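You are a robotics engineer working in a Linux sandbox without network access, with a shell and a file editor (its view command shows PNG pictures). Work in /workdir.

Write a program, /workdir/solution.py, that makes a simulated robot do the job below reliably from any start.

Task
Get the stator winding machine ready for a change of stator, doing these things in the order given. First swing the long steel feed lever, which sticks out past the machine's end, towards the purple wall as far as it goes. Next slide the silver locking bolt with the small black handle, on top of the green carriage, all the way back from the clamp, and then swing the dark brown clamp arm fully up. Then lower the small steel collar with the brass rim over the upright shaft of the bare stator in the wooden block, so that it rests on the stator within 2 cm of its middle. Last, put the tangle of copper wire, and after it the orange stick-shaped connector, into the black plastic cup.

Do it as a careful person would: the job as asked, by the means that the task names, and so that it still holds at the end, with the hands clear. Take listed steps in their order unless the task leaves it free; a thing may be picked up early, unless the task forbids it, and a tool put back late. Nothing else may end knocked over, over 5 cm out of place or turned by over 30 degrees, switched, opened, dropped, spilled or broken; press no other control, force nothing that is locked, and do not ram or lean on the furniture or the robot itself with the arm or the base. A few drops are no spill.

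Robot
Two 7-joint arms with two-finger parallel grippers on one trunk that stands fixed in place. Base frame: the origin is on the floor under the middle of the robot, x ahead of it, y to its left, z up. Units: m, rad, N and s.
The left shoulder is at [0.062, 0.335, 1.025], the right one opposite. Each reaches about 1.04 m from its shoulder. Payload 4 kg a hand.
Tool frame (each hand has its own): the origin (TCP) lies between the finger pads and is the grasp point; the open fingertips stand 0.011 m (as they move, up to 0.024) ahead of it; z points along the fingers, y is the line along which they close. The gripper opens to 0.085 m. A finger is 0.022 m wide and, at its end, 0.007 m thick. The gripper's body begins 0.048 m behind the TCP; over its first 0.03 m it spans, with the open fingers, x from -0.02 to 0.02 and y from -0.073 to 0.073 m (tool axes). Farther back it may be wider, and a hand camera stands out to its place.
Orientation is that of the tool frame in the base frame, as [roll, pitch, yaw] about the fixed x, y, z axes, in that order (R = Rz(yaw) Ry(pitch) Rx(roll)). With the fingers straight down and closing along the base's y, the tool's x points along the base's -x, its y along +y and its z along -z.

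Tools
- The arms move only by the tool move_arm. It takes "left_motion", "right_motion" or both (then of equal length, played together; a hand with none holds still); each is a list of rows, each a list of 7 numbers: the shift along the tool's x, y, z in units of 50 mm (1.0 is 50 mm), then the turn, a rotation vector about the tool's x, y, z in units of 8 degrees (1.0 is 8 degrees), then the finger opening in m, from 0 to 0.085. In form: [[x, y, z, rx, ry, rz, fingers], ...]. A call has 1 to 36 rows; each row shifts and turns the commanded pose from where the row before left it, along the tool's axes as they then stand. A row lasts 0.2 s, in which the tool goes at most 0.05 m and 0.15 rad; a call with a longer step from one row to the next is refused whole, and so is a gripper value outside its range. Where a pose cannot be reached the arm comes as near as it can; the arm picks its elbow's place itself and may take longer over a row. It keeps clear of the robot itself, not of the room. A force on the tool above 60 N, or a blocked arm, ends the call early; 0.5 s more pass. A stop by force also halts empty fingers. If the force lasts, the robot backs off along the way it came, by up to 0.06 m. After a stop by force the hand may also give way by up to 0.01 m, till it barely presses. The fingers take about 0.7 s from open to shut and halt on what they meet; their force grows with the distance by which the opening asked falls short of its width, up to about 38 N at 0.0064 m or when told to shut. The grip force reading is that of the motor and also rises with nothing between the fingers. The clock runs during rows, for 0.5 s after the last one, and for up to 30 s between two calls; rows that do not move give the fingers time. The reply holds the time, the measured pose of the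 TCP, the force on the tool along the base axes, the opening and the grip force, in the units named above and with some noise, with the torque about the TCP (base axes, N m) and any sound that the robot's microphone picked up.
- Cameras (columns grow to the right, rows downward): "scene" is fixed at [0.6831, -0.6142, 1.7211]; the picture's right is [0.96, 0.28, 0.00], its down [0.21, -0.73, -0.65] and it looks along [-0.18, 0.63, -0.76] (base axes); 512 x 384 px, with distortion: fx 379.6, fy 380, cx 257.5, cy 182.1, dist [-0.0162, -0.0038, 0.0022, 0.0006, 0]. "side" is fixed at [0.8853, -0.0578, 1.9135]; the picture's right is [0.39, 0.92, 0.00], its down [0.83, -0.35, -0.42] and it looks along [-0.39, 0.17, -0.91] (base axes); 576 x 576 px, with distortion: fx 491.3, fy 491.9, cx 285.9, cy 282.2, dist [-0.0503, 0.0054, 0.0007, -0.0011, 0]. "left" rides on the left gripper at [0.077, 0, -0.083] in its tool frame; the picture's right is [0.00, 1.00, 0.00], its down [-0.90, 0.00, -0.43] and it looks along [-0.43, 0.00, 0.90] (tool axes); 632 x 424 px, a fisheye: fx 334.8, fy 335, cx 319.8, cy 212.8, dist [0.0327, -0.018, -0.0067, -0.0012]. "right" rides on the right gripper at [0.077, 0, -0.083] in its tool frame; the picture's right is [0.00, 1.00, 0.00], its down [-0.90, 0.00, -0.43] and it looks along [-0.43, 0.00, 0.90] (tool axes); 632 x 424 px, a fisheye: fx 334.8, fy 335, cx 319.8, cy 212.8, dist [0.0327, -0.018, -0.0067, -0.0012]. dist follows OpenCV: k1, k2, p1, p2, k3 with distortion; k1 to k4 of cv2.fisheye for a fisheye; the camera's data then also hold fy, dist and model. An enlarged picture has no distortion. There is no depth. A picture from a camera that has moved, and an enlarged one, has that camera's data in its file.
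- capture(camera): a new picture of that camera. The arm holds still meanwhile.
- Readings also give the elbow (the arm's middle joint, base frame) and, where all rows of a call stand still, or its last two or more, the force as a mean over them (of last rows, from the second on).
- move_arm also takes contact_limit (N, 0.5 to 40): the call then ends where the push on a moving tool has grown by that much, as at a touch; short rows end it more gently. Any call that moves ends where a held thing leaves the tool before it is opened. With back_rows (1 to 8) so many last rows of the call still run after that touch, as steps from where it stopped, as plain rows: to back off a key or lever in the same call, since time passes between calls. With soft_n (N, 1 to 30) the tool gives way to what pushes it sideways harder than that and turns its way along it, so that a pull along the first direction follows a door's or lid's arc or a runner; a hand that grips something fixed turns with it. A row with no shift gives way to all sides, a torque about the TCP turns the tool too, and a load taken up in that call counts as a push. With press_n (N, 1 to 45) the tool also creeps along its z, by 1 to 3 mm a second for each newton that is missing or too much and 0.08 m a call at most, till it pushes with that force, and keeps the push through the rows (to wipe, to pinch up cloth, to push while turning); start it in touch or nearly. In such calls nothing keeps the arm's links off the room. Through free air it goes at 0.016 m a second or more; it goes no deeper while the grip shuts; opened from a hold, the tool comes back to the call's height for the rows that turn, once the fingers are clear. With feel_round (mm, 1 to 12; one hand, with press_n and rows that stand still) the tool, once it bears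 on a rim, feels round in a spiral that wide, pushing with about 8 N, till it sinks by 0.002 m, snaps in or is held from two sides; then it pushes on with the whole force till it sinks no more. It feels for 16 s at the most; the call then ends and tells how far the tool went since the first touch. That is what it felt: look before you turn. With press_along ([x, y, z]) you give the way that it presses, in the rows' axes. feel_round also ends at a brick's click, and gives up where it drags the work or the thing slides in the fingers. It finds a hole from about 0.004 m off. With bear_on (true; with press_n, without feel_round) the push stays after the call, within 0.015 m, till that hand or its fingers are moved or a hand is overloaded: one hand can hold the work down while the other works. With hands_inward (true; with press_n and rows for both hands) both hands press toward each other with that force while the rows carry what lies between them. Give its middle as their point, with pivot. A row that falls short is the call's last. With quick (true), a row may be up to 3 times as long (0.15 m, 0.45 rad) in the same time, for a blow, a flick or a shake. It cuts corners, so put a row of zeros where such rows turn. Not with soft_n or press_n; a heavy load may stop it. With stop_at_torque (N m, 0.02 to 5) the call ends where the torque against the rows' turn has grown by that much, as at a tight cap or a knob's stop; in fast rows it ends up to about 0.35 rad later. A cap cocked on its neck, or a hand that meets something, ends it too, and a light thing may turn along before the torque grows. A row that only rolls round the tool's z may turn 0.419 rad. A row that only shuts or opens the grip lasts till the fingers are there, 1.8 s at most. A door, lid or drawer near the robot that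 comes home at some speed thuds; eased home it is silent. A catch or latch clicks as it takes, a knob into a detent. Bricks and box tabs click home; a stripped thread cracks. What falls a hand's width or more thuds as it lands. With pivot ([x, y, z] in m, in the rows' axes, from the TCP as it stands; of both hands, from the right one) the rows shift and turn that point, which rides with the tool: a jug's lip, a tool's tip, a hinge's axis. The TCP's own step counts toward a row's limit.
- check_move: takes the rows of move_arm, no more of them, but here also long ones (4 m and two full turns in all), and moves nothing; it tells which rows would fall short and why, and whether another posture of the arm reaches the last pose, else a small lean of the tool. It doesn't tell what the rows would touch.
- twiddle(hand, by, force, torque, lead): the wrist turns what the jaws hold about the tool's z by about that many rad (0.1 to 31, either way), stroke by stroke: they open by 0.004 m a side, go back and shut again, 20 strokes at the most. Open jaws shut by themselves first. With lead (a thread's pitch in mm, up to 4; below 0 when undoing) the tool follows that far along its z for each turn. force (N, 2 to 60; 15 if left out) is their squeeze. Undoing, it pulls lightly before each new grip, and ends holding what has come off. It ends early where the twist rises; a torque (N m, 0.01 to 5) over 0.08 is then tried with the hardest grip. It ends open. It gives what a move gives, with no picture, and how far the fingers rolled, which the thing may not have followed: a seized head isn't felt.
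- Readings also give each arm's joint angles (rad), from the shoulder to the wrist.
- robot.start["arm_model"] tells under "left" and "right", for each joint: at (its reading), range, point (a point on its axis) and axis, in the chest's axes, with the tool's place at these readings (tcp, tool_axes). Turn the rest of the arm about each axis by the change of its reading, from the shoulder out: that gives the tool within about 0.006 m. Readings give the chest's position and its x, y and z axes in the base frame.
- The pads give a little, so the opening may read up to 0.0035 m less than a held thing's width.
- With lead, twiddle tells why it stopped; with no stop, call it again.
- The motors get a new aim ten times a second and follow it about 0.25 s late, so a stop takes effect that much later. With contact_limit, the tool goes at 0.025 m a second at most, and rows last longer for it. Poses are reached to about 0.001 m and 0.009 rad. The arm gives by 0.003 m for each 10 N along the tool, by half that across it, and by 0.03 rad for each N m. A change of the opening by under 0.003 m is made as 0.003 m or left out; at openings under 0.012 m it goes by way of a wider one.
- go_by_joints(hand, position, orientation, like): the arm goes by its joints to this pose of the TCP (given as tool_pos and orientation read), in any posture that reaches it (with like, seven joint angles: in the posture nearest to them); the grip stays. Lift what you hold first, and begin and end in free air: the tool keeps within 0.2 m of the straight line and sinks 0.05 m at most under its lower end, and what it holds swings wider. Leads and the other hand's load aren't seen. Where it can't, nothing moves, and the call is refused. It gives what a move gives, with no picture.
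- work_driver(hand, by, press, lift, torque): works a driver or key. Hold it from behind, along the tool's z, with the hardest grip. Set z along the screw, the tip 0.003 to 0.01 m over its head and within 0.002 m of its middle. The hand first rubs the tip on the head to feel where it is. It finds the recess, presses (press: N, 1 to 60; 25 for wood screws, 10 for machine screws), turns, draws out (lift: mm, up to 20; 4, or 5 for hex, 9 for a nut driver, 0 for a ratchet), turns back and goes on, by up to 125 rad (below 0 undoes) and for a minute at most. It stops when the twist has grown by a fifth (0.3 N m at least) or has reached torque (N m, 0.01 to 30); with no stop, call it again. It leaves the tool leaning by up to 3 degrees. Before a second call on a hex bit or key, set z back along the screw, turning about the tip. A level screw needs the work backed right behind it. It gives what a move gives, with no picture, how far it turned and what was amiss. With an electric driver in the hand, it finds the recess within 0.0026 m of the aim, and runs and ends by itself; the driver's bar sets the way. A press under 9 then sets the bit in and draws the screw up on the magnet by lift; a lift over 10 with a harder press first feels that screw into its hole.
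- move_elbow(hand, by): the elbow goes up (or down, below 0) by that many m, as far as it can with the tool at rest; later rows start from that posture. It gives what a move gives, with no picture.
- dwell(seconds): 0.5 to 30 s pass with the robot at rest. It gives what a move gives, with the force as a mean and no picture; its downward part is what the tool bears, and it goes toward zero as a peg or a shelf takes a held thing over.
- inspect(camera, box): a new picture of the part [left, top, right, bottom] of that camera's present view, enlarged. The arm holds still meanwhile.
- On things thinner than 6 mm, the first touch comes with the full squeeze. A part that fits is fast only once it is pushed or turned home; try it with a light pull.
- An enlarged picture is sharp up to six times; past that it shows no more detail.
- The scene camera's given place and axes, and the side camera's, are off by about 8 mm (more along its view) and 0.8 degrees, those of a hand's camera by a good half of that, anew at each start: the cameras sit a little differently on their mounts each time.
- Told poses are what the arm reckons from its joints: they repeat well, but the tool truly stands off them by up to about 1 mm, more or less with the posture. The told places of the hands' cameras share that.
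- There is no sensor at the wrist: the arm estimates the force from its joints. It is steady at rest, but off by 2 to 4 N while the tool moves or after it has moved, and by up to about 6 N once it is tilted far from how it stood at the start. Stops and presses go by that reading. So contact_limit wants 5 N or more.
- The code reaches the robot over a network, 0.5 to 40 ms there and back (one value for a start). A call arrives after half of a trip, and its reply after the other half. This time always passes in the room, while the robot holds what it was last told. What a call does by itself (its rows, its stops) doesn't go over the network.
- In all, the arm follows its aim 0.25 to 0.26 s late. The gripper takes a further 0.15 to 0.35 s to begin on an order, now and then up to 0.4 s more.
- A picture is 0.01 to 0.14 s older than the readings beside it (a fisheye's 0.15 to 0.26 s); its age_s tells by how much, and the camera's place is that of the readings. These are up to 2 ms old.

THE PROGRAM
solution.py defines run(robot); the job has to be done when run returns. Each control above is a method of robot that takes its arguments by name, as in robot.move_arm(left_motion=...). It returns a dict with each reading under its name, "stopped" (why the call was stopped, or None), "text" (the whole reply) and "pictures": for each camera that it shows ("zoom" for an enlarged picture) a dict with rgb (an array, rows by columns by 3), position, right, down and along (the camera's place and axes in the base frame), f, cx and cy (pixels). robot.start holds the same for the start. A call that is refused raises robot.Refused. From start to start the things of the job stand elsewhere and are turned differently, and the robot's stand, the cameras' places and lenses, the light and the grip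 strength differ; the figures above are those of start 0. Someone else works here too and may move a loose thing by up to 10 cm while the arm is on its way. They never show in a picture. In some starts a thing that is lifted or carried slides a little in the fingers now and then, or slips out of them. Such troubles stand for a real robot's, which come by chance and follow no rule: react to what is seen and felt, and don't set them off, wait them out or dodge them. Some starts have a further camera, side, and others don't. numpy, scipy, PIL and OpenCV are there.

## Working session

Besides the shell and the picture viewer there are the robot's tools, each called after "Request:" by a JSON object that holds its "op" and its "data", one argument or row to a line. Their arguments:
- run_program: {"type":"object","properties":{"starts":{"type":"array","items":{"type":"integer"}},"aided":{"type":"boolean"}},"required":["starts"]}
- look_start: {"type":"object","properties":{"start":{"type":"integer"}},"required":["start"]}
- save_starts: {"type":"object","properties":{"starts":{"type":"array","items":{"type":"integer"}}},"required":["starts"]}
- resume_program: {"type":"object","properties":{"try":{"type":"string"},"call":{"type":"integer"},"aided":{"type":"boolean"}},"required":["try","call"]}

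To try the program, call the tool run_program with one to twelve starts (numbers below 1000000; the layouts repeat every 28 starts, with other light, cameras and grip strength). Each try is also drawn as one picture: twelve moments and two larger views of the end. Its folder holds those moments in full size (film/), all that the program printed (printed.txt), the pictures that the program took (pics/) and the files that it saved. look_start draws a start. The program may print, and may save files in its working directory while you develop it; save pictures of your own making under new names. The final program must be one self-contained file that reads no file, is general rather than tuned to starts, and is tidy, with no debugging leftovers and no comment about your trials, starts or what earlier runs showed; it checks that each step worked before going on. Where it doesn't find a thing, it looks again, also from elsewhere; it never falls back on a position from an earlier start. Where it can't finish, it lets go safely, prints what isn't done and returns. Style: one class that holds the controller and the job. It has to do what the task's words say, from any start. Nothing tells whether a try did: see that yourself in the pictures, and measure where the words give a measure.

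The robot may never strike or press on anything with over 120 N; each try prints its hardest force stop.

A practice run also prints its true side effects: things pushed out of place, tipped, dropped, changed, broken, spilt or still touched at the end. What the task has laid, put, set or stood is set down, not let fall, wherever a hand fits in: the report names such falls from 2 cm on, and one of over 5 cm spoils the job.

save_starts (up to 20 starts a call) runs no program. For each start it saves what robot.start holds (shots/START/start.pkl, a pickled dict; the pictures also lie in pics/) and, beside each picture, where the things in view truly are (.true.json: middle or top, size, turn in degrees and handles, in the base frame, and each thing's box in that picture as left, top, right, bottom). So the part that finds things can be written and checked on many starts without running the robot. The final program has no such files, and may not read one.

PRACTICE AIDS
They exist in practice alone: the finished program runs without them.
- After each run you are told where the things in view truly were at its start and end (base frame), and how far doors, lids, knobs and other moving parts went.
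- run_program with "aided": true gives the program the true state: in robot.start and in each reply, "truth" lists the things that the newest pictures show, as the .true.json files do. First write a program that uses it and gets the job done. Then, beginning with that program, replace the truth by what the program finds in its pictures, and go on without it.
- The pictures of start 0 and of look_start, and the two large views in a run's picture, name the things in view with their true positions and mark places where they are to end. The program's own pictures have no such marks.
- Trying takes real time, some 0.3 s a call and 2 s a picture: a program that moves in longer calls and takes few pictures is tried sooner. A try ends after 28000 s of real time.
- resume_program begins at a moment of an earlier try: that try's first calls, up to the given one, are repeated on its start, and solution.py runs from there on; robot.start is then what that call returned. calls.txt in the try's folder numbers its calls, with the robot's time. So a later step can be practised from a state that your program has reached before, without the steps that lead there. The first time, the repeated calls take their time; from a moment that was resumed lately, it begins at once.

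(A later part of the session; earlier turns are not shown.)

```bash
cd /workdir && cat p_job.py p_dev.py
```

```text
    # ----- The machine's handles -----

    def operate(self, name, work):
        """Work a moving part of the machine until it is seen at its far stop."""
        part = PARTS[name]
        for attempt in range(6):
            work(attempt)
            self.look_at_part(name)
            if getattr(self.machine, name) > part.stop - part.slack:
                setattr(self.machine, name, part.stop)
                return
        raise RuntimeError(f"the {name} doesn't go to its stop")

    def straddle(self, hand, name, pose, back, width):
        """Put the fingers round a handle, coming from some way back; tells whether they feel it."""
        self.make_room(hand)
        if not self.travel(hand, shifted(pose, back), (name,)):
            return False
        self.fingers(hand, width + 0.024)
        return self.move(hand, [pose], contact_limit=12) and abs(self.fingers(hand, 0) - width) < 0.004

    def leave(self, hand, opening, back):
        """Open the fingers and draw the hand back."""
        self.fingers(hand, opening)
        self.aim[hand] = self.measured(hand)
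        self.move(hand, [shifted(self.aim[hand], back)])

    def push_handle(self, hand, name, way, back, width, limit):
        """Push a handle, which lies loosely between the fingers, along a way to its stop."""
        if self.straddle(hand, name, way[0], back, width):
            self.fingers(hand, width + 0.005)
            self.move(hand, way[1:], pushing=True, contact_limit=limit)
            setattr(self.machine, name, PARTS[name].stop)
        self.leave(hand, width + 0.028, back)

    def swing_lever(self, attempt):
        angles = np.linspace(self.machine.lever, LEVER_OUT + 0.05, 16)
        way = pose_of(self.to_base(LEVER_GRIP * level(angles) + (LEVER_HEIGHT + 0.008) * UP),
                      self.machine.axes @ leaning(angles - np.pi, 0.0))
        self.push_handle("right", "lever", way, 0.07 * UP, LEVER_WIDTH, min(20 + 6 * attempt, 38))

    def slide_bolt(self, attempt):
        views = self.look_at_part("bolt")
        self.fit_machine(views, bed_shape() + lever_shape(self.machine.lever) + bolt_shape(self.machine.bolt)
                         + clamp_shape(self.machine.clamp), 0)
        axes = self.machine.axes @ leaning(-np.pi / 2, 0.96)
        slides = np.array([self.machine.bolt, BOLT_TRAVEL + 0.012])
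        way = pose_of(self.to_base(BOLT_PEG + [0, 0.011, 0.013] - slides[:, None] * [1, 0, 0]), axes)
        self.push_handle("left", "bolt", way, -0.055 * axes[:, 2], 0.01, min(20 + 6 * attempt, 38))

    def raise_clamp(self, attempt):
        """Swing the clamp up by its peg. Its catch can be too stiff for the stretched arm: then a short flick frees it."""
        caught = self.machine.clamp < CLAMP_DOWN + 0.15
        angles = np.linspace(CLAMP_DOWN if caught else self.machine.clamp, CLAMP_UP + 0.18, 24)
        rolls = np.maximum(angles - CLAMP_CATCH, CLAMP_DOWN) - np.pi / 2
        axes = self.machine.axes @ turn(rolls[:, None] * [0, -1, 0]) @ leaning(-np.pi / 2, np.pi / 2)
        bulge = 1 + np.interp(angles - CLAMP_DOWN, (0, CLAMP_CATCH, 2 * CLAMP_CATCH), (0, 0.06, 0))
        way = pose_of(self.to_base(CLAMP_HINGE + bulge[:, None] * (clamp_peg(angles) - CLAMP_HINGE)), axes)
        aloof, back = self.to_base([0.22, 0.33, 0.33]), 0.06 * self.machine.axes[:, 1]
        self.travel("left", pose_of(aloof, self.machine.axes @ leaning(-np.pi / 2, 0.96)))
        self.change_posture("left", pose_of(aloof, axes[0]), ELBOW_OUT)
        if caught and attempt:
            if self.straddle("left", "clamp", way[0], back, PEG_WIDTH):
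                self.fingers("left", 0.036)
                low, high = (pose_of(way[0, :3] + self.machine.axes @ [-0.15 * rise, 0, rise],
                                     self.machine.axes @ turn([0, -CLAMP_DOWN, 0])
                                     @ leaning(-np.pi / 2, np.pi / 2 + 1.5 * rise, -np.pi / 2))
                             for rise in (-0.01, min(0.05 + 0.01 * attempt, 0.08)))
                self.move("left", [low])
                self.move("left", [high], step=0.12, quick=True)
            self.leave("left", 0.04, back)
        else:
            self.push_handle("left", "clamp", way, back, PEG_WIDTH, 38)
        self.move("left", [pose_of(aloof, axes_of(self.aim["left"]))])
        self.change_posture("left", self.rest_pose("left"), ELBOW_UP)

    # ----- The loose things -----

    def watch(self, name, plan, stage):
        """Look from a stage of a plan's way whether the thing is still in place, and set the way right by
        a little. If it has moved further, the hand draws back."""
        planned = self.things[name].place
        if self.confirm(self.snap(plan.hand), name):
            change = self.things[name].place - planned
            way = shifted(plan.way, change)
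            if (np.linalg.norm(change) < 0.004
                    and self.clearance(way, plan.opening, (name,)).min() > min(plan.gap, 0.003) - 0.001):
                plan.way = way
                return True
        self.move(plan.hand, plan.way[stage:])
        return False

    def drag(self, name, plan):
        """Set the shut fingers on a thing and draw it over the bed."""
        hand = plan.hand
        self.fingers(hand, 0)
        if self.move(hand, plan.way[-2:0:-1], contact_limit=10):
            self.move(hand, [plan.way[0], shifted(plan.way[0], -0.006 * UP)], contact_limit=6)
        if self.state["stopped"] and np.linalg.norm(self.aim[hand][:3] - plan.way[0, :3]) < 0.006:
            self.move(hand, [shifted(self.aim[hand], plan.pull)], step=0.004)
            self.things[name].place = self.things[name].place + plan.pull
            self.move(hand, [shifted(self.aim[hand], 0.008 * UP)])
            self.move(hand, [shifted(plan.way[0], 0.008 * UP)])
        self.move(hand, plan.way[1:])

    def take(self, name):
        """Try once to take a thing, or to draw it to where it can be taken; tells whether it is in the hand."""
        plan = self.plan_take(name, self.shunned)
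        if not plan:
            raise RuntimeError(f"no hand can get at the {name}")
        hand = plan.hand
        self.make_room(hand)
        self.fingers(hand, max(plan.opening, 0.028))
        if not self.travel(hand, plan.way[-1], (name,)):
            self.shunned.append(plan.way[0])
            return False
        if not self.watch(name, plan, 4):
            return False
        if plan.pull is not None:
            self.shunned.append(plan.way[0])
            self.drag(name, plan)
            return False
        self.fingers(hand, plan.opening)
        if self.move(hand, plan.way[3:1:-1], contact_limit=10):
            if not self.watch(name, plan, 2):
                return False
            self.move(hand, plan.way[1::-1], contact_limit=10)
        self.shunned.append(plan.way[0])
        short = np.linalg.norm(self.aim[hand][:3] - plan.way[0, :3])
        width = self.fingers(hand, 0) if short < 0.003 else 0.0
        if not 0.7 * (plan.opening - 0.014) < width < plan.opening - 0.003:
            self.fingers(hand, plan.opening)
            self.move(hand, plan.way[1 + (short > 0.015) + (short > 0.03):])
            return False
        del self.shunned[-1]
        self.held = self.hold_on(name, hand, self.measured(hand), width)
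        self.held.way = plan.way
        self.forget(name)
        self.move(hand, plan.way[1:], step=0.015)
        return self.holding()

    def holding(self):
        """Whether the thing is still in the hand; if it isn't, the hand opens and the thing counts as lost there."""
        hand = self.held.hand
        self.state = self.robot.dwell(seconds=0.5)
        if self.state[f"{hand}_opening"] > 0.5 * self.held.width:
            return True
        self.lost_at[self.held.name], self.held = self.measured(hand)[:3], None
        self.fingers(hand, 0.05)
        return False

    def let_go(self, opening, way):
        """Open the hand that holds a thing, note the thing as lying there, and go along a way."""
        held, pose = self.held, self.measured(self.held.hand)
        self.fingers(held.hand, opening)
        self.held = None
        self.things[held.name] = SimpleNamespace(place=pose[:3] + axes_of(pose) @ held.centre, heading=pose[5])
        self.move(held.hand, way)

    def put_back(self):
        """Set the held thing down where it was taken."""
        held = self.held
        if self.travel(held.hand, held.way[-1]):
            self.move(held.hand, held.way[-2::-1], contact_limit=8)
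            self.let_go(held.width + 0.011, held.way[1:])
            self.forget(held.name)

    def sight_shaft(self, over):
        """From both sides of a pose over the shaft, measure the shaft's top and the collar in the hand.
        Returns the pose that sets the collar on the shaft's top, or None if that isn't seen."""
        held, views = self.held, []
        for step in (-0.03, 0.03):
            if not self.travel(held.hand, shifted(over, step * level(over[5]))):
                return None
            views.append(self.snap(held.hand))
        top, quality = self.fit_rings(views, shaft_shape(), self.things["stator"].place + SHAFT_TOP * UP, [0.001] * 3)
        if quality < 0.35:
            self.forget("stator")
            return None
        seeming = (top[2] - self.things["stator"].place[2] - SHAFT_TOP) * UP
        offsets = [self.fit_rings([view], collar_shape("brown"), view.tool[:3] + axes_of(view.tool) @ held.centre + seeming,
                                  [0.001, 0.001, 0])[0] - view.tool[:3] for view in views]
        return np.append(top + COLLAR_HEIGHT / 2 * UP - np.mean(offsets, 0), views[0].tool[3:])

    def thread_collar(self, onto):
        """Tap the collar on the shaft's top, at the likeliest places first, until it passes over it."""
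        hand = self.held.hand
        spots = grid(*[np.arange(-0.004, 0.0041, 0.0002)] * 2, (0,))
        fits = np.linalg.norm(spots[:, None] - spots, axis=-1) < 0.00045
        chance = (1 + (spots ** 2).sum(1) / 0.001 ** 2) ** -2
        for _ in range(60):
            aim = shifted(onto, spots[np.argmax(fits @ chance)])
            self.move(hand, [shifted(aim, 0.004 * UP)] * 2)
            self.move(hand, [shifted(aim, -0.016 * UP)], step=0.003, contact_limit=7)
            miss = self.measured(hand)[:3] - onto[:3]
            if self.state[f"{hand}_opening"] < 0.5 * self.held.width or miss[2] < -0.011:
                return self.holding()
            chance[np.linalg.norm((spots - miss)[:, :2], axis=1) < 0.00045] *= 0.15
            self.move(hand, [shifted(self.aim[hand], (0.004 - miss[2]) * UP)])
        return False

    def seat_collar(self):
        """Try once to bring the held collar down the shaft; tells whether it was left resting there."""
        hand, depth = self.held.hand, SHAFT_TOP - HUB_TOP
        plan = self.plan_seat(self.held)
        onto = self.sight_shaft(plan.way[-1]) if plan else None
        if not self.holding() or onto is None:
            return False
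        self.move(hand, [shifted(onto, 0.02 * UP)])
        if self.thread_collar(onto):
            for limit in (8, 14, 20):
                self.move(hand, [shifted(self.aim[hand], (onto[2] - depth - 0.008 - self.aim[hand][2]) * UP)],
                          contact_limit=limit)
                if self.aim[hand][2] < onto[2] - depth + 0.012:
                    self.let_go(0.045, [shifted(self.aim[hand], (depth + 0.02) * UP)])
                    return True
        self.move(hand, [shifted(self.aim[hand], (onto[2] + 0.02 - self.aim[hand][2]) * UP)], step=0.015)
        return False

    def collar_is_on(self):
        """Whether the collar is seen round the foot of the shaft."""
        seat = self.things["stator"].place + (HUB_TOP + COLLAR_HEIGHT / 2) * UP
        for hand in HANDS:
            views = self.look(hand, seat + 0.01 * UP, 2, (0.2, 0.24))
            if self.fit_rings(views, collar_shape("brown"), seat, [0.001, 0.001, 0])[1] > 0.15:
                return True
        return False

    def fit_collar(self):
        self.shunned = []
        for _ in range(14):
            self.whereabouts("stator")
            self.whereabouts("collar")
            if not self.take("collar"):
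                continue
            self.seat_collar()
            if self.held:
                self.put_back()
            elif self.collar_is_on():
                return
            self.things.pop("collar", None)
        raise RuntimeError("the collar doesn't go onto the shaft")

    def lay_in_cup(self):
        """Try once to lay the held thing in the cup, and look where it then is."""
        hand, name = self.held.hand, self.held.name
        for _ in range(4):
            if "cup" not in self.things and not self.find([self.snap(hand)], "cup", (0.0,)):
                break
            cup = self.things["cup"].place
            plan = self.plan_drop(self.held)
            arrived = plan and self.travel(hand, plan.way[-1])
            if not self.holding():
                return
            if arrived and self.confirm(self.snap(hand), "cup") and np.linalg.norm(self.things["cup"].place - cup) < 0.003:
                way = shifted(plan.way, self.things["cup"].place - cup)
                self.move(hand, way[-2::-1], contact_limit=8)
                if not self.holding():
                    self.move(hand, way[1:])
                    return
                if self.aim[hand][2] < way[0, 2] + 0.015:
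                    self.let_go(plan.opening, way[1:])
                    self.forget(name)
                    self.find(self.look(hand, cup + 0.015 * UP, 2, (0.2, 0.24)), name, IN_CUP)
                    return
                self.move(hand, way[-1:])
        self.put_back()

    def put_in_cup(self, name):
        self.shunned = []
        for _ in range(14):
            self.whereabouts("cup")
            if self.in_cup(self.whereabouts(name).place):
                return
            if self.take(name):
                self.lay_in_cup()
        raise RuntimeError(f"the {name} doesn't get into the cup")

    # ----- The job -----

    def run(self):
        steps = [("find the machine", self.survey),
                 ("swing the feed lever", lambda: self.operate("lever", self.swing_lever)),
                 ("slide the locking bolt back", lambda: self.operate("bolt", self.slide_bolt)),
                 ("swing the clamp arm up", lambda: self.operate("clamp", self.raise_clamp)),
                 ("lower the collar onto the stator", self.fit_collar),
                 ("put the wire in the cup", lambda: self.put_in_cup("wire")),
                 ("put the connector in the cup", lambda: self.put_in_cup("connector"))]
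        try:
            while steps:
                steps[0][1]()
                del steps[0]
        except (RuntimeError, self.robot.Refused) as trouble:
            print(f"Stopped: {trouble}. Not done: {'; '.join(words for words, _ in steps)}.")
            if self.held:
                self.put_back()
        for hand in HANDS:
            self.rest(hand)


import pickle, traceback, time, sys
import builtins
LOG = open('log.txt', 'w')
def log(*a): builtins.print(*a, file=LOG, flush=True)
def print(*a): log(*a); builtins.print(*a)
np.set_printoptions(suppress=True, precision=4, linewidth=200)
KEY = {'stator': 'wooden stator stand', 'cup': 'fan canopy', 'collar': 'shaft spacer collar', 'wire': 'copper wire wad', 'connector': 'orange lead connector'}


class Spy:
    def __init__(s, robot):
        s._r = robot; s.start = robot.start; s.Refused = robot.Refused; s.truth = {}; s.last = None; s.n = 0
        s.note(robot.start.get('truth'))
    def note(s, t):
        if isinstance(t, dict): t = t.get('things')
        s.last = t
        for x in t or []: s.truth[x['name']] = x
    def __getattr__(s, name):
        def call(**kw):
            try: r = getattr(s._r, name)(**kw)
            except s.Refused as e: log('REFUSED', name, e); raise
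            s.n += 1
            if name == 'capture': s.note(r.get('truth'))
            if name in ('move_arm', 'go_by_joints'):
                h = kw.get('hand') or ('left' if 'left_motion' in kw else 'right')
                odd = [k for k in r if ' ' in k and 'joint' not in k and 'chest' not in k and 'mean force' not in k and 'stop' not in k]
                log(f"  [{s.n}] t{r['time_s']:.0f} {h[0]} n{len(kw.get(h + '_motion', []))} {r[h + '_tool_pos']} F{r[h + '_ft_force']} o{r[h + '_opening']} g{r[h + '_gripper_force']} q{np.round(r[h + '_joint angles'], 1).tolist()}",
                      str(r['stopped'] or '')[:75], r.get('heard') or '', odd or '')
            elif r.get('heard'): log(f"  [{s.n}] {name}", r.get('heard'))
            return r
        return call


def brief(x):
    if isinstance(x, SimpleNamespace):
        if hasattr(x, 'merit'): return f"<{x.hand} {np.round(x.way[0], 3).tolist()} o{x.opening:.3f} gap{x.gap * 1e3:.1f} m{x.merit * 1e3:.1f} pull{x.pull}>"
        if hasattr(x, 'quality'): return f"<{x.place} h{np.degrees(x.heading):.0f} q{x.quality:.2f}>"
    if isinstance(x, tuple): return ' '.join(map(brief, x))
    if isinstance(x, float): return f'{x:.4f}'
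    if isinstance(x, np.ndarray) and x.ndim > 1: return 'ok'
    return str(x)


class Dev(StatorChange):
    views = []
    def snap(self, hand):
        v = super().snap(hand); self.views.append(v)
        f = sys._getframe(1); tags = []
        while f and len(tags) < 4:
            if f.f_code.co_name[0] != '<' and f.f_code.co_name != 'traced': tags.append(f.f_code.co_name + (':' + f.f_locals['name'] if isinstance(f.f_locals.get('name'), str) else ''))
            f = f.f_back
        v.hand = hand; v.tag = tags; v.truth = self.robot.last; v.call = self.robot.n; v.held = self.held.name if self.held else None
        log(f"  [{self.robot.n}] snap {len(self.views) - 1} {hand} {tags[:3]}")
        return v
    def told(self, name):
        t = self.robot.truth.get(KEY.get(name)) or self.robot.truth.get({'lever': 'feed lever', 'bolt': 'clamp locking bolt', 'clamp': 'shaft clamp'}.get(name))
        if not t: return ''
        if name not in KEY: return f"TRUE {t['now']}"
        e = f" err{((self.things[name].place - t['centre']) * 1000).round(1)}" if name in self.things else ''
        return f"TRUE {t['centre']} yaw{t['yaw']} tilt{t['tilt']}{e}"
    def dump(self):
        pickle.dump(dict(views=[{k: x for k, x in vars(v).items() if k not in ('rgb', 'features', 'tints')} for v in self.views], mount=self.mount, machine=vars(self.machine),
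                         start={k: x for k, x in self.robot.start.items() if k != 'pictures'}), open('meta.pkl', 'wb'))


def trace(fn):
    def traced(self, *a, **kw):
        r = getattr(StatorChange, fn)(self, *a, **kw)
        name = next((x for x in a if isinstance(x, str) and x not in HANDS), '')
        if fn == 'fit_thing' and len(a[0]) > 1: return r
        log('*', fn, name, brief(r), brief(self.things.get(name, '')) if fn == 'find' else '', self.told(name) if fn in ('find', 'confirm', 'read_part') else '',
            (self.machine.origin, np.degrees(bearing(self.machine.axes[:, 0])).round(2)) if 'machine' in fn else '')
        return r
    setattr(Dev, fn, traced)
for fn in 'guess_machine fit_machine read_part find confirm fit_thing fit_rings plan_take watch drag take holding sight_shaft thread_collar seat_collar collar_is_on put_back straddle'.split(): trace(fn)


def run(robot):
    job = Dev(Spy(robot))
    t = time.process_time()
    try:
        job.run()
    except Exception:
        print(traceback.format_exc())
    log('cpu', time.process_time() - t)
    job.dump()
```

```bash
cd /workdir && cat p_see.py
```

```text
def view_of(picture, tool, opening):
    """A hand camera's picture with the camera's data, and the hand's pose and opening."""
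    told = Rotation.from_matrix(np.array([picture[key] for key in ("right", "down", "along")]).T).as_matrix()
    return SimpleNamespace(rgb=picture["rgb"], told_axes=told, told_place=np.array(picture["position"]),
                           focal=np.array([picture["f"], picture["fy"]]), dist=np.array(picture["dist"]),
                           centre=np.array([picture["cx"], picture["cy"]]), tool=tool, opening=opening,
                           features=None, tints=None)


def seat_view(view, mount):
    """Place a view's camera, which sits on its mount with this shift and turn."""
    view.place = view.told_place + view.told_axes @ mount[:3]
    view.axes = view.told_axes @ turn(mount[3:])


def project(view, points):
    """The pixels at which a fisheye view shows points."""
    local = (points - view.place) @ view.axes
    out = np.hypot(local[..., :1], local[..., 1:2]) + 1e-9
    angle = np.minimum(np.arctan2(out, local[..., 2:]), 1.3)
    return local[..., :2] / out * angle * np.polyval([*view.dist[::-1], 1], angle ** 2) * view.focal + view.centre


def sight_lines(view, pixels):
    """The directions (camera frame) in which a fisheye view sees pixels."""
    flat = (pixels - view.centre) / view.focal
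    out = angle = np.linalg.norm(flat, axis=-1, keepdims=True)
    for _ in range(6):
        angle = out / np.polyval([*view.dist[::-1], 1], angle ** 2)
    return np.concatenate([unit(flat) * np.sin(angle), np.cos(angle)], -1)


def features_of(view):
    """A view's small SIFT features, as sight lines and descriptors."""
    if view.features is None:
        keys, marks = cv2.SIFT_create(1500, contrastThreshold=0.012).detectAndCompute(
            cv2.cvtColor(view.rgb, cv2.COLOR_RGB2GRAY), None)
        small = [k for k, key in enumerate(keys) if key.size < 10]
        pixels = np.array([keys[k].pt for k in small]).reshape(-1, 2) - 0.25
        marks = marks[small] if small else np.zeros((0, 128))
        view.features = sight_lines(view, pixels), np.sqrt(marks / marks.sum(1, keepdims=True))
    return view.features


def matches(first, second):
    """Pairs of sight lines along which two views see the same spots."""
    (lines, marks), (other_lines, other_marks) = features_of(first), features_of(second)
    if min(len(lines), len(other_lines)) < 2:
        return lines[:0], lines[:0]
    likeness = marks @ other_marks.T
    planes = unit(np.cross(second.place - first.place, lines @ first.axes.T))
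    likeness[np.abs(planes @ second.axes @ other_lines.T) > 0.05] = 0
    partner = likeness.argmax(1)
    runner_up, best = np.partition(likeness, -2, axis=1)[:, -2:].T
    good = (likeness.argmax(0)[partner] == np.arange(len(lines))) & (best > 0.88) & (1 - best < 0.64 * (1 - runner_up))
    return lines[good], other_lines[partner[good]]


def fit_mount(views):
    """Seat a camera's views with the shift and turn on its mount that make them agree, and return those."""
    pairs = [(first, second, *matches(first, second)) for first, second in itertools.combinations(views, 2)
             if np.linalg.norm(first.place - second.place) > 0.02]

    def misses(mount):
        for view in views:
            seat_view(view, mount)
        errors = [np.zeros(0)]
        for first, second, lines, other_lines in pairs:
            base, rays, other_rays = second.place - first.place, lines @ first.axes.T, other_lines @ second.axes.T
            planes, other_planes = np.cross(base, rays), np.cross(base, other_rays)
            errors.append((planes * other_rays).sum(1) / np.sqrt((planes ** 2 + other_planes ** 2).sum(1)))
        return np.concatenate(errors)

    mount = np.zeros(6)
    for scale in np.geomspace(0.012, 0.0018, 12):
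        errors = misses(mount)
        slopes = np.array([(misses(mount + 1e-5 * step) - errors) / 1e-5 for step in np.eye(6)])
        weighted = slopes / (1 + (errors / scale) ** 2) / 0.003 ** 2
        mount -= np.linalg.solve(weighted @ slopes.T + np.diag(MOUNT_SPREAD ** -2),
                                 weighted @ errors + mount / MOUNT_SPREAD ** 2)
    misses(mount)
    return mount


def balanced_tints(rgb):
    """Two hues and the brightness (all logarithmic) of a picture, balanced on the machine's green."""
    shades = np.log(cv2.GaussianBlur(rgb.astype(np.float32), (0, 0), 0.6) + 8)
    tints = np.dstack([shades[..., :2] - shades[..., 1:], shades.max(2)])
    green = tints[tints[..., 1] - tints[..., 0] > 0.35]
    if len(green) > 5000:
        tints += MACHINE_GREEN - np.median(green, 0)
    return tints


def tints_at(view, pixels):
    """A view's tints at pixels; NaN where the hand is in the way."""
    if view.tints is None:
        view.tints = balanced_tints(view.rgb)
        balls = hand_balls(view.opening, 9)
        balls = balls[(balls[:, 2] > -0.085) & (balls[:, 3] < 0.022)]
        middles = view.tool[:3] + balls[:, :3] @ axes_of(view.tool).T
        sizes = view.focal[0] * (balls[:, 3] + 0.001) / np.linalg.norm(middles - view.place, axis=1)
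        for pixel, size in zip(project(view, middles), sizes):
            cv2.circle(view.tints, np.round(pixel).astype(int).tolist(), int(size) + 1, (np.nan,) * 3, -1)
    return cv2.remap(view.tints, pixels.astype(np.float32), None, cv2.INTER_LINEAR, borderValue=(np.nan,) * 3)


def likeness(tints, paint):
    """How much tints look like a paint, from 0 to 1."""
    middle, spread = np.array(PAINTS[paint], np.float32)
    return 1 / (1 + (((tints - middle) / spread) ** 2).sum(-1) ** 2)


def stroke(corners, count, tube=0.0):
    """Samples of an outline through corners: place, direction and the radius of a tube round it.
    Seen from the camera, the inside lies to the left."""
    corners = np.asarray(corners, float)
    spans = np.diff(corners, axis=0)
    places = corners[:-1, None] + ((np.arange(count) + 0.5) / count)[:, None] * spans[:, None]
    return np.column_stack([places.reshape(-1, 3), np.repeat(unit(spans), count, 0), np.full(len(spans) * count, tube)])


def rod(start, end, radius, count=8):
    return stroke([start, end, start], count, radius)


def ring(middle, radius, count=24, tube=0.0):
    """Samples of a level circle; with a radius below zero its inside and outside change places."""
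    angles = np.arange(count) * 2 * np.pi / count
    return np.column_stack([middle + radius * level(angles), level(angles + np.pi / 2), np.full(count, tube)])


def oval(length, width, height):
    return stroke(level(np.linspace(0, 2 * np.pi, 25)) * [length / 2, width / 2, 0] + height * UP, 1)


def slab(length, width, height, count, tube=0.0):
    """Samples of a level rectangle about the origin."""
    return stroke(np.array([[1, 1, 1], [-1, 1, 1], [-1, -1, 1], [1, -1, 1], [1, 1, 1]]) * [length / 2, width / 2, height],
                  count, tube)


def placed(shape, place, axes=np.eye(3)):
    """A shape, which is a list of strokes with their paints, turned and then shifted."""
    return [(inside, outside, np.column_stack([samples[:, :3] @ axes.T + place, samples[:, 3:6] @ axes.T, samples[:, 6]]))
            for inside, outside, samples in shape]


def contrasts(view, shape, places, axes, reach):
    """How well each sample of a shape stands out in a view, for several places and turns of it.
    The picture is probed up to reach pixels to both sides of the outline."""
    samples = np.vstack([part[2] for part in shape])
    turned = np.swapaxes(axes, 1, 2)
    middles = places[:, None] + samples[:, :3] @ turned
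    sights = middles - view.place
    outward = unit(np.cross(sights, samples[:, 3:6] @ turned))
    pixels = 1.2 + (reach - 1.2) * (np.arange(len(samples)) * 0.618 % 1)
    aside = np.linalg.norm(sights, axis=-1) / view.focal[0] * pixels
    tube = samples[:, 6]
    inner, outer = (tints_at(view, project(view, middles + offset[..., None] * outward))
                    for offset in (np.where(tube > 0, np.maximum(tube - aside, 0), -aside), tube + aside))
    ends = np.cumsum([len(part[2]) for part in shape])[:-1]
    values = []
    for (inside, outside, _), within, without in zip(shape, np.split(inner, ends, 1), np.split(outer, ends, 1)):
        if inside:
            values.append(likeness(within, inside) - likeness(without, inside))
        elif outside:
            values.append(likeness(without, outside) - likeness(within, outside))
        else:
            step = np.linalg.norm((within - without) * [2, 2, 1], axis=-1)
            values.append(step / (step + 0.35))
    return np.hstack(values)


def showing(views, shape, places, axes, reach):
    """How well each view shows a shape, for several places and turns of it."""
    values = np.array([contrasts(view, shape, places, axes, reach) for view in views])
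    return np.nansum(values, -1) / np.maximum(np.isfinite(values).sum(-1), 0.7 * values.shape[-1])


def better_half(values):
    """The mean over the better half of the views (two at least), as a thing may be hidden in the others."""
    return np.sort(values, 0)[-max(2, len(values) // 2):].mean(0)


def climb(score, start, steps, reaches):
    """Better a few numbers by a pattern search, with shorter steps as the probes' reach shrinks."""
    moves = grid(*[(0, -1, 1) if step else (0,) for step in steps]) * steps
    moves = moves[np.count_nonzero(moves, 1) <= 2]
    best = np.array(start, float)
    for stage, reach in enumerate(reaches):
        for _ in range(6):
            options = best + moves / 2 ** stage
            choice = np.argmax(score(options, reach))
            best = options[choice]
            if choice == 0:
                break
    return best


def lever_shape(angle):
    plate = np.column_stack([[(-0.0723, 0.021), (0.0058, -0.0243), (0.0485, 0.066), (0.031, 0.079), (-0.0615, 0.047)],
                             np.full(5, 0.0835)])
    bar = np.outer([0.09, 0.29], level(LEVER_IN)) + LEVER_HEIGHT * UP
    return placed([(None, "green", np.vstack([stroke(plate[:3], 10), stroke(plate[3:], 10)])),
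                   ("brown", None, np.vstack([ring([0, 0, 0.086], 0.0135, 16), ring([0.0355, 0.066, 0.086], 0.0085, 12)])),
                   (None, None, rod(*bar, 0.0105, 16))], 0, turn((angle - LEVER_IN) * UP))


def bed_shape():
    """The parts of the machine that don't move."""
    (front, _), (back, side) = BED
    screws = ((0.2408, 0.133, 0.024), (0.3305, 0.133, 0.024), (0.2405, 0.017, 0.024), (0.1085, 0.075, 0.08))
    return [("green", None, stroke([(0.4, side, 0), (front, side, 0), (front, back, 0)], 10)),
            (None, "green", np.vstack([rod((0.137, 0.075, 0.057), (0.165, 0.075, 0.057), 0.01, 6),
                                       rod((0.245, 0.2265, 0.033), (0.372, 0.2265, 0.033), 0.0042, 12),
                                       ring([0.32, 0.254, 0.011], 0.009, 10),
                                       *[ring(screw, 0.0033, 10) for screw in screws]]))]


def bolt_shape(slide):
    peg = BOLT_PEG - [slide, 0, 0]
    return [(None, None, np.vstack([rod(peg - 0.017 * UP, peg + 0.006 * UP, 0.005),
                                    rod(peg + [0, 0, -0.024], peg + [0.08, 0, -0.024], 0.0055)])),
            ("black", None, rod(peg - 0.017 * UP, peg + 0.006 * UP, 0.0045))]


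def clamp_shape(angle):
    knob = clamp_peg(angle)
    peg = rod(knob - [0, 0.028, 0], knob + [0, 0.009, 0], 0.0055)
    hinge = np.array([CLAMP_HINGE[0], 0.1085, CLAMP_HINGE[2]])
    return [(None, None, peg), ("black", None, peg), (None, "green", rod(hinge, hinge + knob - CLAMP_HINGE, 0.005))]


def collar_shape(outside):
    top, rim = (COLLAR_HEIGHT / 2 - 0.0008) * UP, (RIM_HEIGHT - COLLAR_HEIGHT / 2) * UP
    return [("brass", None, ring(rim, RIM_RADIUS, 32)), (None, outside, ring(rim, RIM_RADIUS + 0.0003, 32)),
            ("white", None, np.vstack([ring(top, 0.012, 32), ring(top, -0.0075, 32)]))]


def shaft_shape():
    return [(None, None, np.vstack([ring(0 * UP, SHAFT_RADIUS), ring(0 * UP, 0.004)]))]


def stator_shape():
    liners = (STATOR_FACE + 0.002) * UP
    return [("brown", None, ring(STATOR_FACE * UP, STATOR_RADIUS, 40)),
            ("white", None, np.vstack([ring(liners, 0.0538, 37), ring(liners, -0.0348, 37)])),
            *placed(shaft_shape(), SHAFT_TOP * UP)]


def stand_shape():
    edges = np.vstack([slab(*STAND_SIZE, 10), slab(*STAND_SIZE[:2], 0, 6)])
    return [(None, None, edges), (None, "green", edges)]


def cup_shape():
    rim = ring(CUP_HEIGHT * UP, CUP_RADIUS + 0.0007, 36)
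    return [("black", None, rim), (None, "green", rim)]


def wire_shape():
    inner, outer = oval(0.0244, 0.0164, 0.002), oval(0.0296, 0.019, 0.0015)
    return placed([("copper", None, np.vstack([inner, outer])), (None, None, outer)], 0, turn(-0.4 * UP))


def connector_shape():
    ends = [stroke([[x, -y, 0], [x, y, 0]], 4) for x, y in ((0.0275, 0.005), (-0.0275, -0.005))]
    return [("orange", None, np.vstack([rod([-0.026, 0, 0], [0.026, 0, 0], 0.006, 12), *ends]))]


def tip_shape():
    tip = rod([-0.037, 0, 0], [-0.029, 0, 0], 0.0035, 6)
    return [("black", None, tip), (None, None, tip)]


def kind(shape, paint, paint_height, size, enough, middle=0.0, headings=(0,), detail=None, turns=(0,)):
    """What is known of a loose thing: its outline, its paint and how high and how large that shows, the
    least fit that convinces, the height of its middle, the headings to try, and a detail that settles them."""
    return SimpleNamespace(shape=shape, paint=paint, paint_height=paint_height, size=size, enough=enough,
                           middle=middle, headings=np.radians(headings), detail=detail, turns=np.radians(turns))


KINDS = {
    "stator": kind(stator_shape(), "brown", STATOR_FACE, 0.04, 0.3, detail=stand_shape(), turns=range(180)),
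    "cup": kind(cup_shape(), "black", 0.03, 0.025, 0.25),
    "collar": kind(collar_shape("green"), "brass", RIM_HEIGHT, 0.011, 0.3, COLLAR_HEIGHT / 2),
    "connector": kind(connector_shape(), "orange", CONNECTOR_RADIUS, 0.009, 0.42, CONNECTOR_RADIUS,
                      range(0, 180, 15), tip_shape(), (0, 180)),
    "wire": kind(wire_shape(), "copper", 0.007, 0.007, 0.47, WIRE_SIZE[2] / 2, range(0, 180, 20)),
}

# The machine's moving parts: the hand that works each, where to look, its outline, its settings and its far stop.
PARTS = {
    "lever": SimpleNamespace(hand="right", spot=(-0.05, 0.02, 0.1), shape_at=lever_shape,
                             settings=np.radians(np.arange(140, 216, 0.5)), stop=LEVER_OUT, slack=0.03),
    "bolt": SimpleNamespace(hand="left", spot=(0.25, 0.12, 0.2), shape_at=bolt_shape,
                            settings=np.arange(-0.003, 0.06, 0.001), stop=BOLT_TRAVEL, slack=0.004),
    "clamp": SimpleNamespace(hand="left", spot=(0.28, 0.13, 0.21), shape_at=clamp_shape,
                             settings=np.radians(np.arange(4, 131, 1.5)), stop=CLAMP_UP, slack=0.11),
}
```

```bash
cd /workdir && cat job.py && cat t2.py && cat bench.py && cat ed.py && cat summ.py && cat env.py data.py
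```

```text
import os
exec(''.join(open(p+'.py').read() for p in ['p_head','p_see','p_init','p_plan','p_move','p_find']))
from data import *
from mont import mont
import env
from env import RUNS,origin,AX,crop,orth,cload
def log(*a):pass
def blank():
    J=StatorChange.__new__(StatorChange);J.machine=SimpleNamespace(lever=LEVER_IN,bolt=0.0,clamp=CLAMP_DOWN);J.things={};J.held=None;J.shunned=[];return J
def draw(v,shape,place,axes,X=None,size=0.1,n=240):
    X=place if X is None else X
    im=crop(v,X,size,n);d=unit(X-v.place);a=unit(np.cross(v.axes[:,1],d));b=np.cross(d,a)
    for _,_,s in placed(shape,place,axes):
        P=s[:,:3]+s[:,6:]*unit(np.cross(s[:,:3]-v.place,s[:,3:6]));r=P-v.place;r=r*(np.linalg.norm(X-v.place)/(r@d))[:,None]
        for p in np.stack([r@a,r@b],1)/size*(n-1)+(n-1)/2:cv2.circle(im,tuple(np.round(p*16).astype(int).tolist()),12,(0,255,255),-1,cv2.LINE_AA,4)
    return im
import re,functools
NEW=sorted(d[5:] for d in glob.glob('runs/0*') if d[5:8]>='025' and os.path.exists(d+'/meta.pkl'))
KEY={'stator':'wooden stator stand','cup':'fan canopy','collar':'shaft spacer collar','wire':'copper wire wad','connector':'orange lead connector'}
@functools.lru_cache(2)
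def mload(r):
    V,S=load(r+'/');m=pickle.load(open(f'runs/{r}/meta.pkl','rb'));J=blank();J.machine=SimpleNamespace(**m['machine']);J.state=S;J.mount=m['mount']
    J.arms={h:J.read_arm(h) for h in HANDS}
    for v in V:seat_view(v,m['mount'][v.hand])
    return V,J
def layout(s):
    S=pickle.load(open(f'shots/{s}/start.pkl','rb'));import json
    T={}
    for f in glob.glob(f'shots/{s}/pics/*.true.json'):
        d=json.load(open(f));d=d['things'] if isinstance(d,dict) else d
        for t in d:T[t['name']]=t
    J=blank();J.state=S;J.arms={h:J.read_arm(h) for h in HANDS};J.aim={h:J.measured(h) for h in HANDS};J.grip=dict.fromkeys(HANDS,0.05)
    J.machine=SimpleNamespace(origin=np.array(T['feed lever']['pivot'][:2]+[0.85]),axes=AX,lever=LEVER_OUT,bolt=BOLT_TRAVEL,clamp=CLAMP_UP)
    for n,k in KEY.items():
        t=T.get(k) or T['canopy black'];p=np.array(t.get('centre') or t['top']);p[2]=0.85+KINDS[n].middle
        J.things[n]=SimpleNamespace(place=p,heading=np.radians(t['yaw']+(90 if n=='connector' else 0)))
    return J
def nearest(J,pose,opening,spare=(),n=4):
    balls=hand_balls(opening);P=pose[:3]+balls[:,:3]@axes_of(pose).T;g=J.free_space(P,spare,0.007*(balls[:,3]<0.005))-balls[:,3]
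    for k in np.argsort(g)[:n]:print('  gap %.1f'%(g[k]*1e3),'ball',np.round(balls[k]*1e3),'at',np.round(J.to_machine(P[k])*1e3))
from job import *
import time,multiprocessing as mp
def desc(g):
    p=g.way[0];t=np.linalg.norm(p[3:5])*np.sign(p[3:5]@level(p[5])[:2])
    return f"{g.hand[0]} h{wrap(p[5]-np.pi/4)*57.3:.0f} t{t*57.3:.0f} o{g.opening*1e3:.0f} g{g.gap*1e3:.0f} c{g.cost*1e3:.0f}"
def tell(w,name):
    out=''
    for _ in range(3):
        g=w.plan_take(name)
        if not g:return out+f' | {name[:4]} NONE'
        if g.pull is None:break
        out+=f' | DRAG {desc(g)} {(g.pull@w.machine.axes*1000)[:2].round()}';w.things[name].place=w.things[name].place+g.pull
    else:return out+' ENDLESS'
    H=w.hold_on(name,g.hand,g.way[0],BODIES[name].width);del w.things[name];D=w.plan_seat(H) if name in COLLARS else w.plan_drop(H)
    return out+f' | {name[:4]} {desc(g)} -> '+(desc(D) if D else 'NONE')
def one(s):
    w=layout(s);t=time.time()
    return ' '.join([str(s),*[tell(w,n) for n in('collar','wire','connector')],'%.0fs'%(time.time()-t)])
if __name__=='__main__':
    with mp.Pool(2) as P:print('\n'.join(P.map(one,(5,6,10,11,13,14,18,20,23,24))))
from job import *
import sys,multiprocessing as mp
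def tp(v,name):
    t=v.T.get(KEY[name]) or (v.T.get('canopy black') if name=='cup' else None)
    if not t:return None
    p=np.array(t.get('centre') or t['top'])
    if name in('stator','cup'):p[2]=0.85
    return p
def anyp(W,name):return next((p for p in (tp(v,name) for v in W) if p is not None),None)
def one(r):
    V,J=mload(r);R=[]
    S=[v for v in V if 'survey' in v.tag[:2]][:10]
    def both(W,name,sup,tag):
        p=anyp(W,name)
        if p is None:return
        K=KINDS[name];F=[J.fit_thing(W,name,s,0.8*K.size) for su in sup for s in J.paint_spots(W,name,su,8 if name in BODIES else 3)]
        d=[np.linalg.norm((f.place-p)[:2]) for f in F]
        R.append((tag+name,max([f.quality for f,x in zip(F,d) if x<0.012],default=0),max([f.quality for f,x in zip(F,d) if x>0.03],default=0)))
    for name in KINDS:both(S,name,(0.0,),'survey ')
    for k,v in enumerate(V):
        t=v.tag
        if t[0].startswith('watch') or t[0].startswith('lay_in'):
            name=t[0].split(':')[1] if t[0][0]=='w' else 'cup';p=tp(v,name)
            if p is None or p[2]>0.87 or p[2]<0.8:continue
            px=project(v,p[None])[0]
            if not(30<px[0]<600 and 30<px[1]<380) or (name!='cup' and np.isnan(tints_at(v,px[None,None])).any()) or np.linalg.norm(px-[320,290])>130:continue
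            p[2]=0.85+KINDS[name].middle
            q=J.fit_thing([v],name,p,0.012).quality
            f=max(J.fit_thing([v],name,p+(0.045+KINDS[name].size)*level(a),0.012).quality for a in(0.,2.,4.))
            R.append(('near '+name,q,f))
        if t[0]=='look' and t[1].startswith('lay_in') and V[k-1].tag[0]!='look':
            W=[w for w in V[k:k+2] if w.tag[1]==t[1]]
            if len(W)>1:both(W,t[1].split(':')[1],IN_CUP,'cup ')
        if t[0]=='look' and t[1]=='collar_is_on' and V[k-1].tag[0]!='look':
            W=[w for w in V[k:k+2] if w.tag[1]==t[1]];p=anyp(S,'stator')+0.144*UP
            R.append(('seated',J.fit_rings(W,collar_shape('brown'),p,[.001,.001,0])[1],J.fit_rings(S[:5],collar_shape('brown'),p,[.001,.001,0])[1]))
    return [(r,)+x for x in R]
if __name__=='__main__':
    with mp.Pool(2) as P:A=sum(P.map(one,NEW),[])
    for tag in sorted({a[1] for a in A}):
        B=[a for a in A if a[1]==tag];q=sorted((round(a[2],2),a[0][9:]) for a in B);f=sorted(((round(a[3],2),a[0][9:]) for a in B),reverse=True)
        print('%-17s n%d med %.2f low'%(tag,len(B),np.median([a[2] for a in B])),*['%.2f(%s)'%x for x in q[:4]],' false',*['%.2f(%s)'%x for x in f[:3]])
def sub(f,a,b):
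    s=open(f).read();assert s.count(a)==1,(f,a,s.count(a));open(f,'w').write(s.replace(a,b))
def cut(f,a,z,b):
    """replace from a up to (not including) z"""
    s=open(f).read();assert s.count(a)==1,(f,a,s.count(a));i=s.index(a);j=s.index(z,i+1) if z else len(s);open(f,'w').write(s[:i]+b+s[j:])
import sys,glob,re
for d in sorted(sum((glob.glob(f'runs/{a}*') for a in sys.argv[1:]),[]),key=lambda d:(d[:8],int(d.split('start')[1]))):
    try:L=open(d+'/log.txt').read().split('\n')
    except Exception:continue
    o=[]
    for l in L:
        w=l.split()
        if not w:continue
        if w[0]=='*':
            f=w[1];q=re.search(r' q(-?\d\.\d\d)>',l)
            if f=='fit_machine':o.append('M'+w[2][1:4])
            elif f=='read_part':o.append(w[2][0].upper()+w[4][1:4])
            elif f=='find':o.append(w[2][:3]+(q[1][1:] if q and w[3]=='True' else '-NO'))
            elif f=='fit_thing':o.append('~'+q[1][1:])
            elif f=='confirm' and w[3]=='False':o.append('GONE')
            elif f=='straddle' and w[3]=='False':o.append('NOGRIP')
            elif f=='plan_take':o.append('|'+w[2][:3]+w[3][1]);taps=0
            elif f=='drag':o.append('DRAG')
            elif f=='take':o.append('ok' if w[3]=='True' else 'no')
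            elif f=='holding' and w[2]=='False':o.append('LOST')
            elif f=='fit_rings':o.append('r'+w[-1][1:4]);taps=0
            elif f=='thread_collar':o.append(f'taps{taps}'+('' if w[2]=='True' else 'FAIL'))
            elif f in('seat_collar','collar_is_on') and w[2]=='False':o.append('NOT'+f)
            elif f=='put_back':o.append('BACK')
        elif w[0][0]=='[':
            if 'force on the tool change' in l:taps=locals().get('taps',0)+1
            elif 'stopped' in l or 'ended' in l:o.append('!'+w[0]+('blocked' if 'blocked' in l else 'left' if 'left the' in l else l[l.index('stopped'):][:70]))
            if 'thud' in l:o.append('THUD'+w[0])
            if 'reach' in l:o.append('REACH'+w[0])
        elif w[0]!='cpu':o.append('<<'+l[:100]+'>>')
    print(d[5:],' '.join(o))
import os,subprocess
exec(open('p_head.py').read()+open('p_see.py').read())
from data import *
from mont import mont
def crop(v,X,size=0.07,n=120):
    d=unit(X-v.place);a=unit(np.cross(v.axes[:,1],d));b=np.cross(d,a);g=np.linspace(-size/2,size/2,n)
    px=project(v,X+g[None,:,None]*a+g[:,None,None]*b).astype(np.float32)
    return cv2.remap(v.rgb[...,::-1].copy(),px[...,0],px[...,1],cv2.INTER_CUBIC)
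RUNS=['009']+['010_start%d'%s for s in(1,3,4,5,6,7)]+['012_start%d'%s for s in(8,9,10)]
def origin(V):return np.array([v.T['feed lever']['pivot'] for v in V if 'feed lever' in v.T][0][:2]+[0.85])
AX=turn(np.pi/4*UP)
def cload(r):
    V,S=load(r);f=glob.glob(f'runs/{r}*')[0]+'/mount.pkl'
    if os.path.exists(f):M=pickle.load(open(f,'rb'))
    else:
        M={h:fit_mount([v for v in V if v.hand==h and v.tag[0] in('look','survey','swing_lever','work_handle:lever')]) for h in HANDS};pickle.dump(M,open(f,'wb'))
    for v in V:seat_view(v,M[v.hand])
    return V,S
def orth(views,w,ru,rv,res,gr=0.02,stat=np.median):
    a=np.arange(ru[0],ru[1],res);b=np.arange(rv[1],rv[0],-res);A,B=np.meshgrid(a,b);L=np.stack([A,B,A*0+w],-1);S=[]
    for v,o in views:
        px=project(v,L@AX.T+o).astype(np.float32);S.append(cv2.remap(v.rgb[...,::-1].copy(),px[...,0],px[...,1],cv2.INTER_LINEAR))
    im=(255*(stat(S,0)/255)**0.8).astype(np.uint8)
    for g in np.arange(np.ceil(ru[0]/gr),ru[1]/gr):
        for h in np.arange(np.ceil(rv[0]/gr),rv[1]/gr):
            x=int(round((g*gr-ru[0])/res));y=int(round((rv[1]-h*gr)/res));m=g%5==0 and h%5==0
            cv2.circle(im,(x,y),2 if m else 1,(0,0,255) if m else (0,255,255),-1)
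            if m:cv2.putText(im,'%d,%d'%(round(g*gr*1000),round(h*gr*1000)),(x+3,y-3),0,0.35,(255,255,255),1)
    return im
import pickle,glob,cv2,numpy as np,sys
from types import SimpleNamespace
np.set_printoptions(suppress=True,precision=4,linewidth=200)
def load(run,rgb=True):
    d=(glob.glob(f'runs/{run}') or glob.glob(f'runs/{run}*'))[0];m=pickle.load(open(d+'/meta.pkl','rb'))
    F=sorted((f for f in glob.glob(d+'/pics/*.png') if '/000_' not in f),key=lambda f:int(f.split('/')[-1].split('_')[0]))
    V=[]
    for v,f in zip(m['views'],F):
        v=SimpleNamespace(**v,file=f,features=None,tints=None)
        if rgb:v.rgb=cv2.imread(f)[...,::-1].copy()
        v.T={t['name']:t for t in v.truth or []};V.append(v)
    return V,m['start']
def story(run):
    V,_=load(run,False);last={}
    for k,v in enumerate(V):
        for n,t in v.T.items():
            p=np.array(t.get('centre',t.get('top')))
            if n in last and np.linalg.norm(p-last[n][0])>0.0015 and n in('fan canopy','shaft spacer collar','copper wire wad','orange lead connector','bare stator','spanner','wooden stator stand') and not(v.held or V[k-1].held):print(k,v.call,v.tag[:2],n,'(seen %d)'%last[n][1],np.round((p-last[n][0])*1000),p,t.get('yaw'),t.get('tilt'))
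            last[n]=p,k
if __name__=='__main__':story(sys.argv[1])
```

```bash
cd /workdir && cat t35.py; echo ------; cat t29.py; echo -----; grep -h -A0 "n3 " runs/027_*/log.txt | awk '{for(i=1;i<=NF;i++) if($i ~ /^o0/) o=$i; for(i=1;i<=NF;i++) if($i ~ /^g[0-9]/) g=$i; if (substr(g,2)+0>30) print substr(o,2,5)}' | sort | uniq -c
```

```text
from job import *
P=pickle.load(open('v/sight.pkl','rb'));J=blank()
def mk(ro,ri,dz,paint,extra=False):
    top,rim=(COLLAR_HEIGHT/2-dz)*UP,(RIM_HEIGHT-COLLAR_HEIGHT/2)*UP
    rings=np.vstack([ring(top,ro,32),ring(top,-ri,32)])
    return [("brass",None,ring(rim,RIM_RADIUS,32)),(None,'brown',ring(rim,RIM_RADIUS+0.0003,32)),(paint,None,rings)]+[(None,None,rings)]*extra
def ev(tag,sh):
    D=[];Q=[];H=[]
    for r,a,b,top,c,hit in P:
        f=[J.fit_rings([v],sh,c-a.tool[:3]+v.tool[:3],[.001,.001,0]) for v in(a,b)];A=turn(a.tool[5]*UP)
        o=[x[0]-v.tool[:3] for x,v in zip(f,(a,b))];D.append(((o[0]-o[1])@A)[:2]);Q+=[x[1] for x in f]
        if hit is not None and np.linalg.norm(a.tool[3:5])>0.4:H.append(((hit-(top-np.mean(o,0)))@A)[:2])
    print(tag,'q %.2f min %.2f'%(np.mean(Q),np.min(Q)),'diff',(np.sqrt(np.mean(np.square(D),0))*1e3).round(2),'hit',(np.mean(H,0)*1e3).round(2),(np.std(H,0)*1e3).round(2),flush=True)
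for m,s in (((0.03,0,4.5),(0.13,0.14,2)),((0.0,-0.04,4.5),(0.16,0.16,3)),((0.02,-0.02,4.5),(0.18,0.18,3)),((0.02,-0.04,4.5),(0.2,0.14,3))):
    PAINTS['steel']=(m,s)
    ev(str(s),mk(0.0122,0.008,0.0004,'steel'));ev('   extra',mk(0.0122,0.008,0.0004,'steel',True))
------
from job import *
for r in NEW:
    V,J=mload(r);L=open(f'runs/{r}/log.txt').read().split('\n')
    W=[(k,v) for k,v in enumerate(V) if v.tag[0].startswith('sight')]
    ss=[i for i,l in enumerate(L) if l.startswith('* sight_shaft')]
    for (k,v),(k2,v2),i in zip(W[::2],W[1::2],ss):
        num=lambda l:np.array([float(x) for x in re.search(r'\[([^\]]*)\]',l[l.index(' ['):] if l[0]=='*' else l[l.index('] t')+2:]).group(1).replace(',',' ').split()])
        onto=num(L[i]);top=num(L[i-3]);c1=num(L[i-2]);c2=num(L[i-1])
        j=next(j for j in range(i,len(L)) if L[j].startswith('* thread'))
        ok='True' in L[j];A=turn(onto[5]*UP)
        t=v.T['shaft spacer collar'];st=np.array(v.T['bare stator']['centre'][:2]+[1.054]);g=V[k-1].T['shaft spacer collar']
        f=lambda x:np.round(x@A*1000,1)
        first=next(num(L[q]) for q in range(i,j) if 'force on the tool' in L[q] or q==j-2)
        print(r[:3],r[9:],'tilt%2.0f'%np.degrees(np.linalg.norm(onto[3:5])),'ctilt',t['tilt'],'top',f(top-st),'c',f(c1-t['centre']),f(c2-v2.T['shaft spacer collar']['centre']),'hit',f(num(L[j-2])-onto[:3])[:2] if ok else None,'z%.1f'%((first[2]-onto[2])*1000))
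-----
      5 0.0
      6 0.009
      4 0.01
      2 0.010
     32 0.012
      4 0.013
     16 0.021
     20 0.022
     14 0.023
     10 0.024
      2 0.025
```

```bash
cd /workdir && time python3 bench.py
```

```text
cup connector     n14 med 0.62 low 0.48(11) 0.51(13) 0.51(21) 0.57(20)  false 0.12(26) 0.11(9) 0.10(5)
cup wire          n18 med 0.50 low 0.44(5) 0.47(11) 0.48(13) 0.49(10)  false 0.33(16) 0.29(10) 0.28(5)
near collar       n94 med 0.74 low 0.52(19) 0.54(16) 0.54(16) 0.54(20)  false 0.14(16) 0.11(16) 0.11(16)
near connector    n34 med 0.82 low 0.68(11) 0.69(12) 0.69(12) 0.70(10)  false 0.35(15) 0.30(21) 0.30(13)
near cup          n37 med 0.57 low 0.36(16) 0.40(15) 0.41(19) 0.41(19)  false 0.10(6) 0.08(23) 0.07(10)
near wire         n51 med 0.53 low 0.39(26) 0.43(27) 0.46(19) 0.46(24)  false 0.24(13) 0.22(5) 0.22(20)
seated            n20 med 0.31 low 0.22(6) 0.23(20) 0.23(5) 0.27(16)  false 0.05(6) 0.05(27) 0.05(26)
survey collar     n21 med 0.69 low 0.64(5) 0.65(16) 0.65(6) 0.66(18)  false 0.18(24) 0.17(19) 0.15(22)
survey connector  n21 med 0.86 low 0.77(20) 0.78(12) 0.81(15) 0.81(19)  false 0.12(26) 0.11(16) 0.09(5)
survey cup        n21 med 0.59 low 0.48(16) 0.48(24) 0.49(20) 0.50(15)  false 0.16(16) 0.13(9) 0.13(24)
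survey stator     n21 med 0.46 low 0.44(10) 0.44(19) 0.45(10) 0.45(11)  false 0.20(5) 0.20(23) 0.20(17)
survey wire       n21 med 0.69 low 0.58(6) 0.60(15) 0.62(11) 0.62(26)  false 0.37(27) 0.37(26) 0.37(21)
real	2m33.363s
user	4m27.790s
sys	0m3.071s
```

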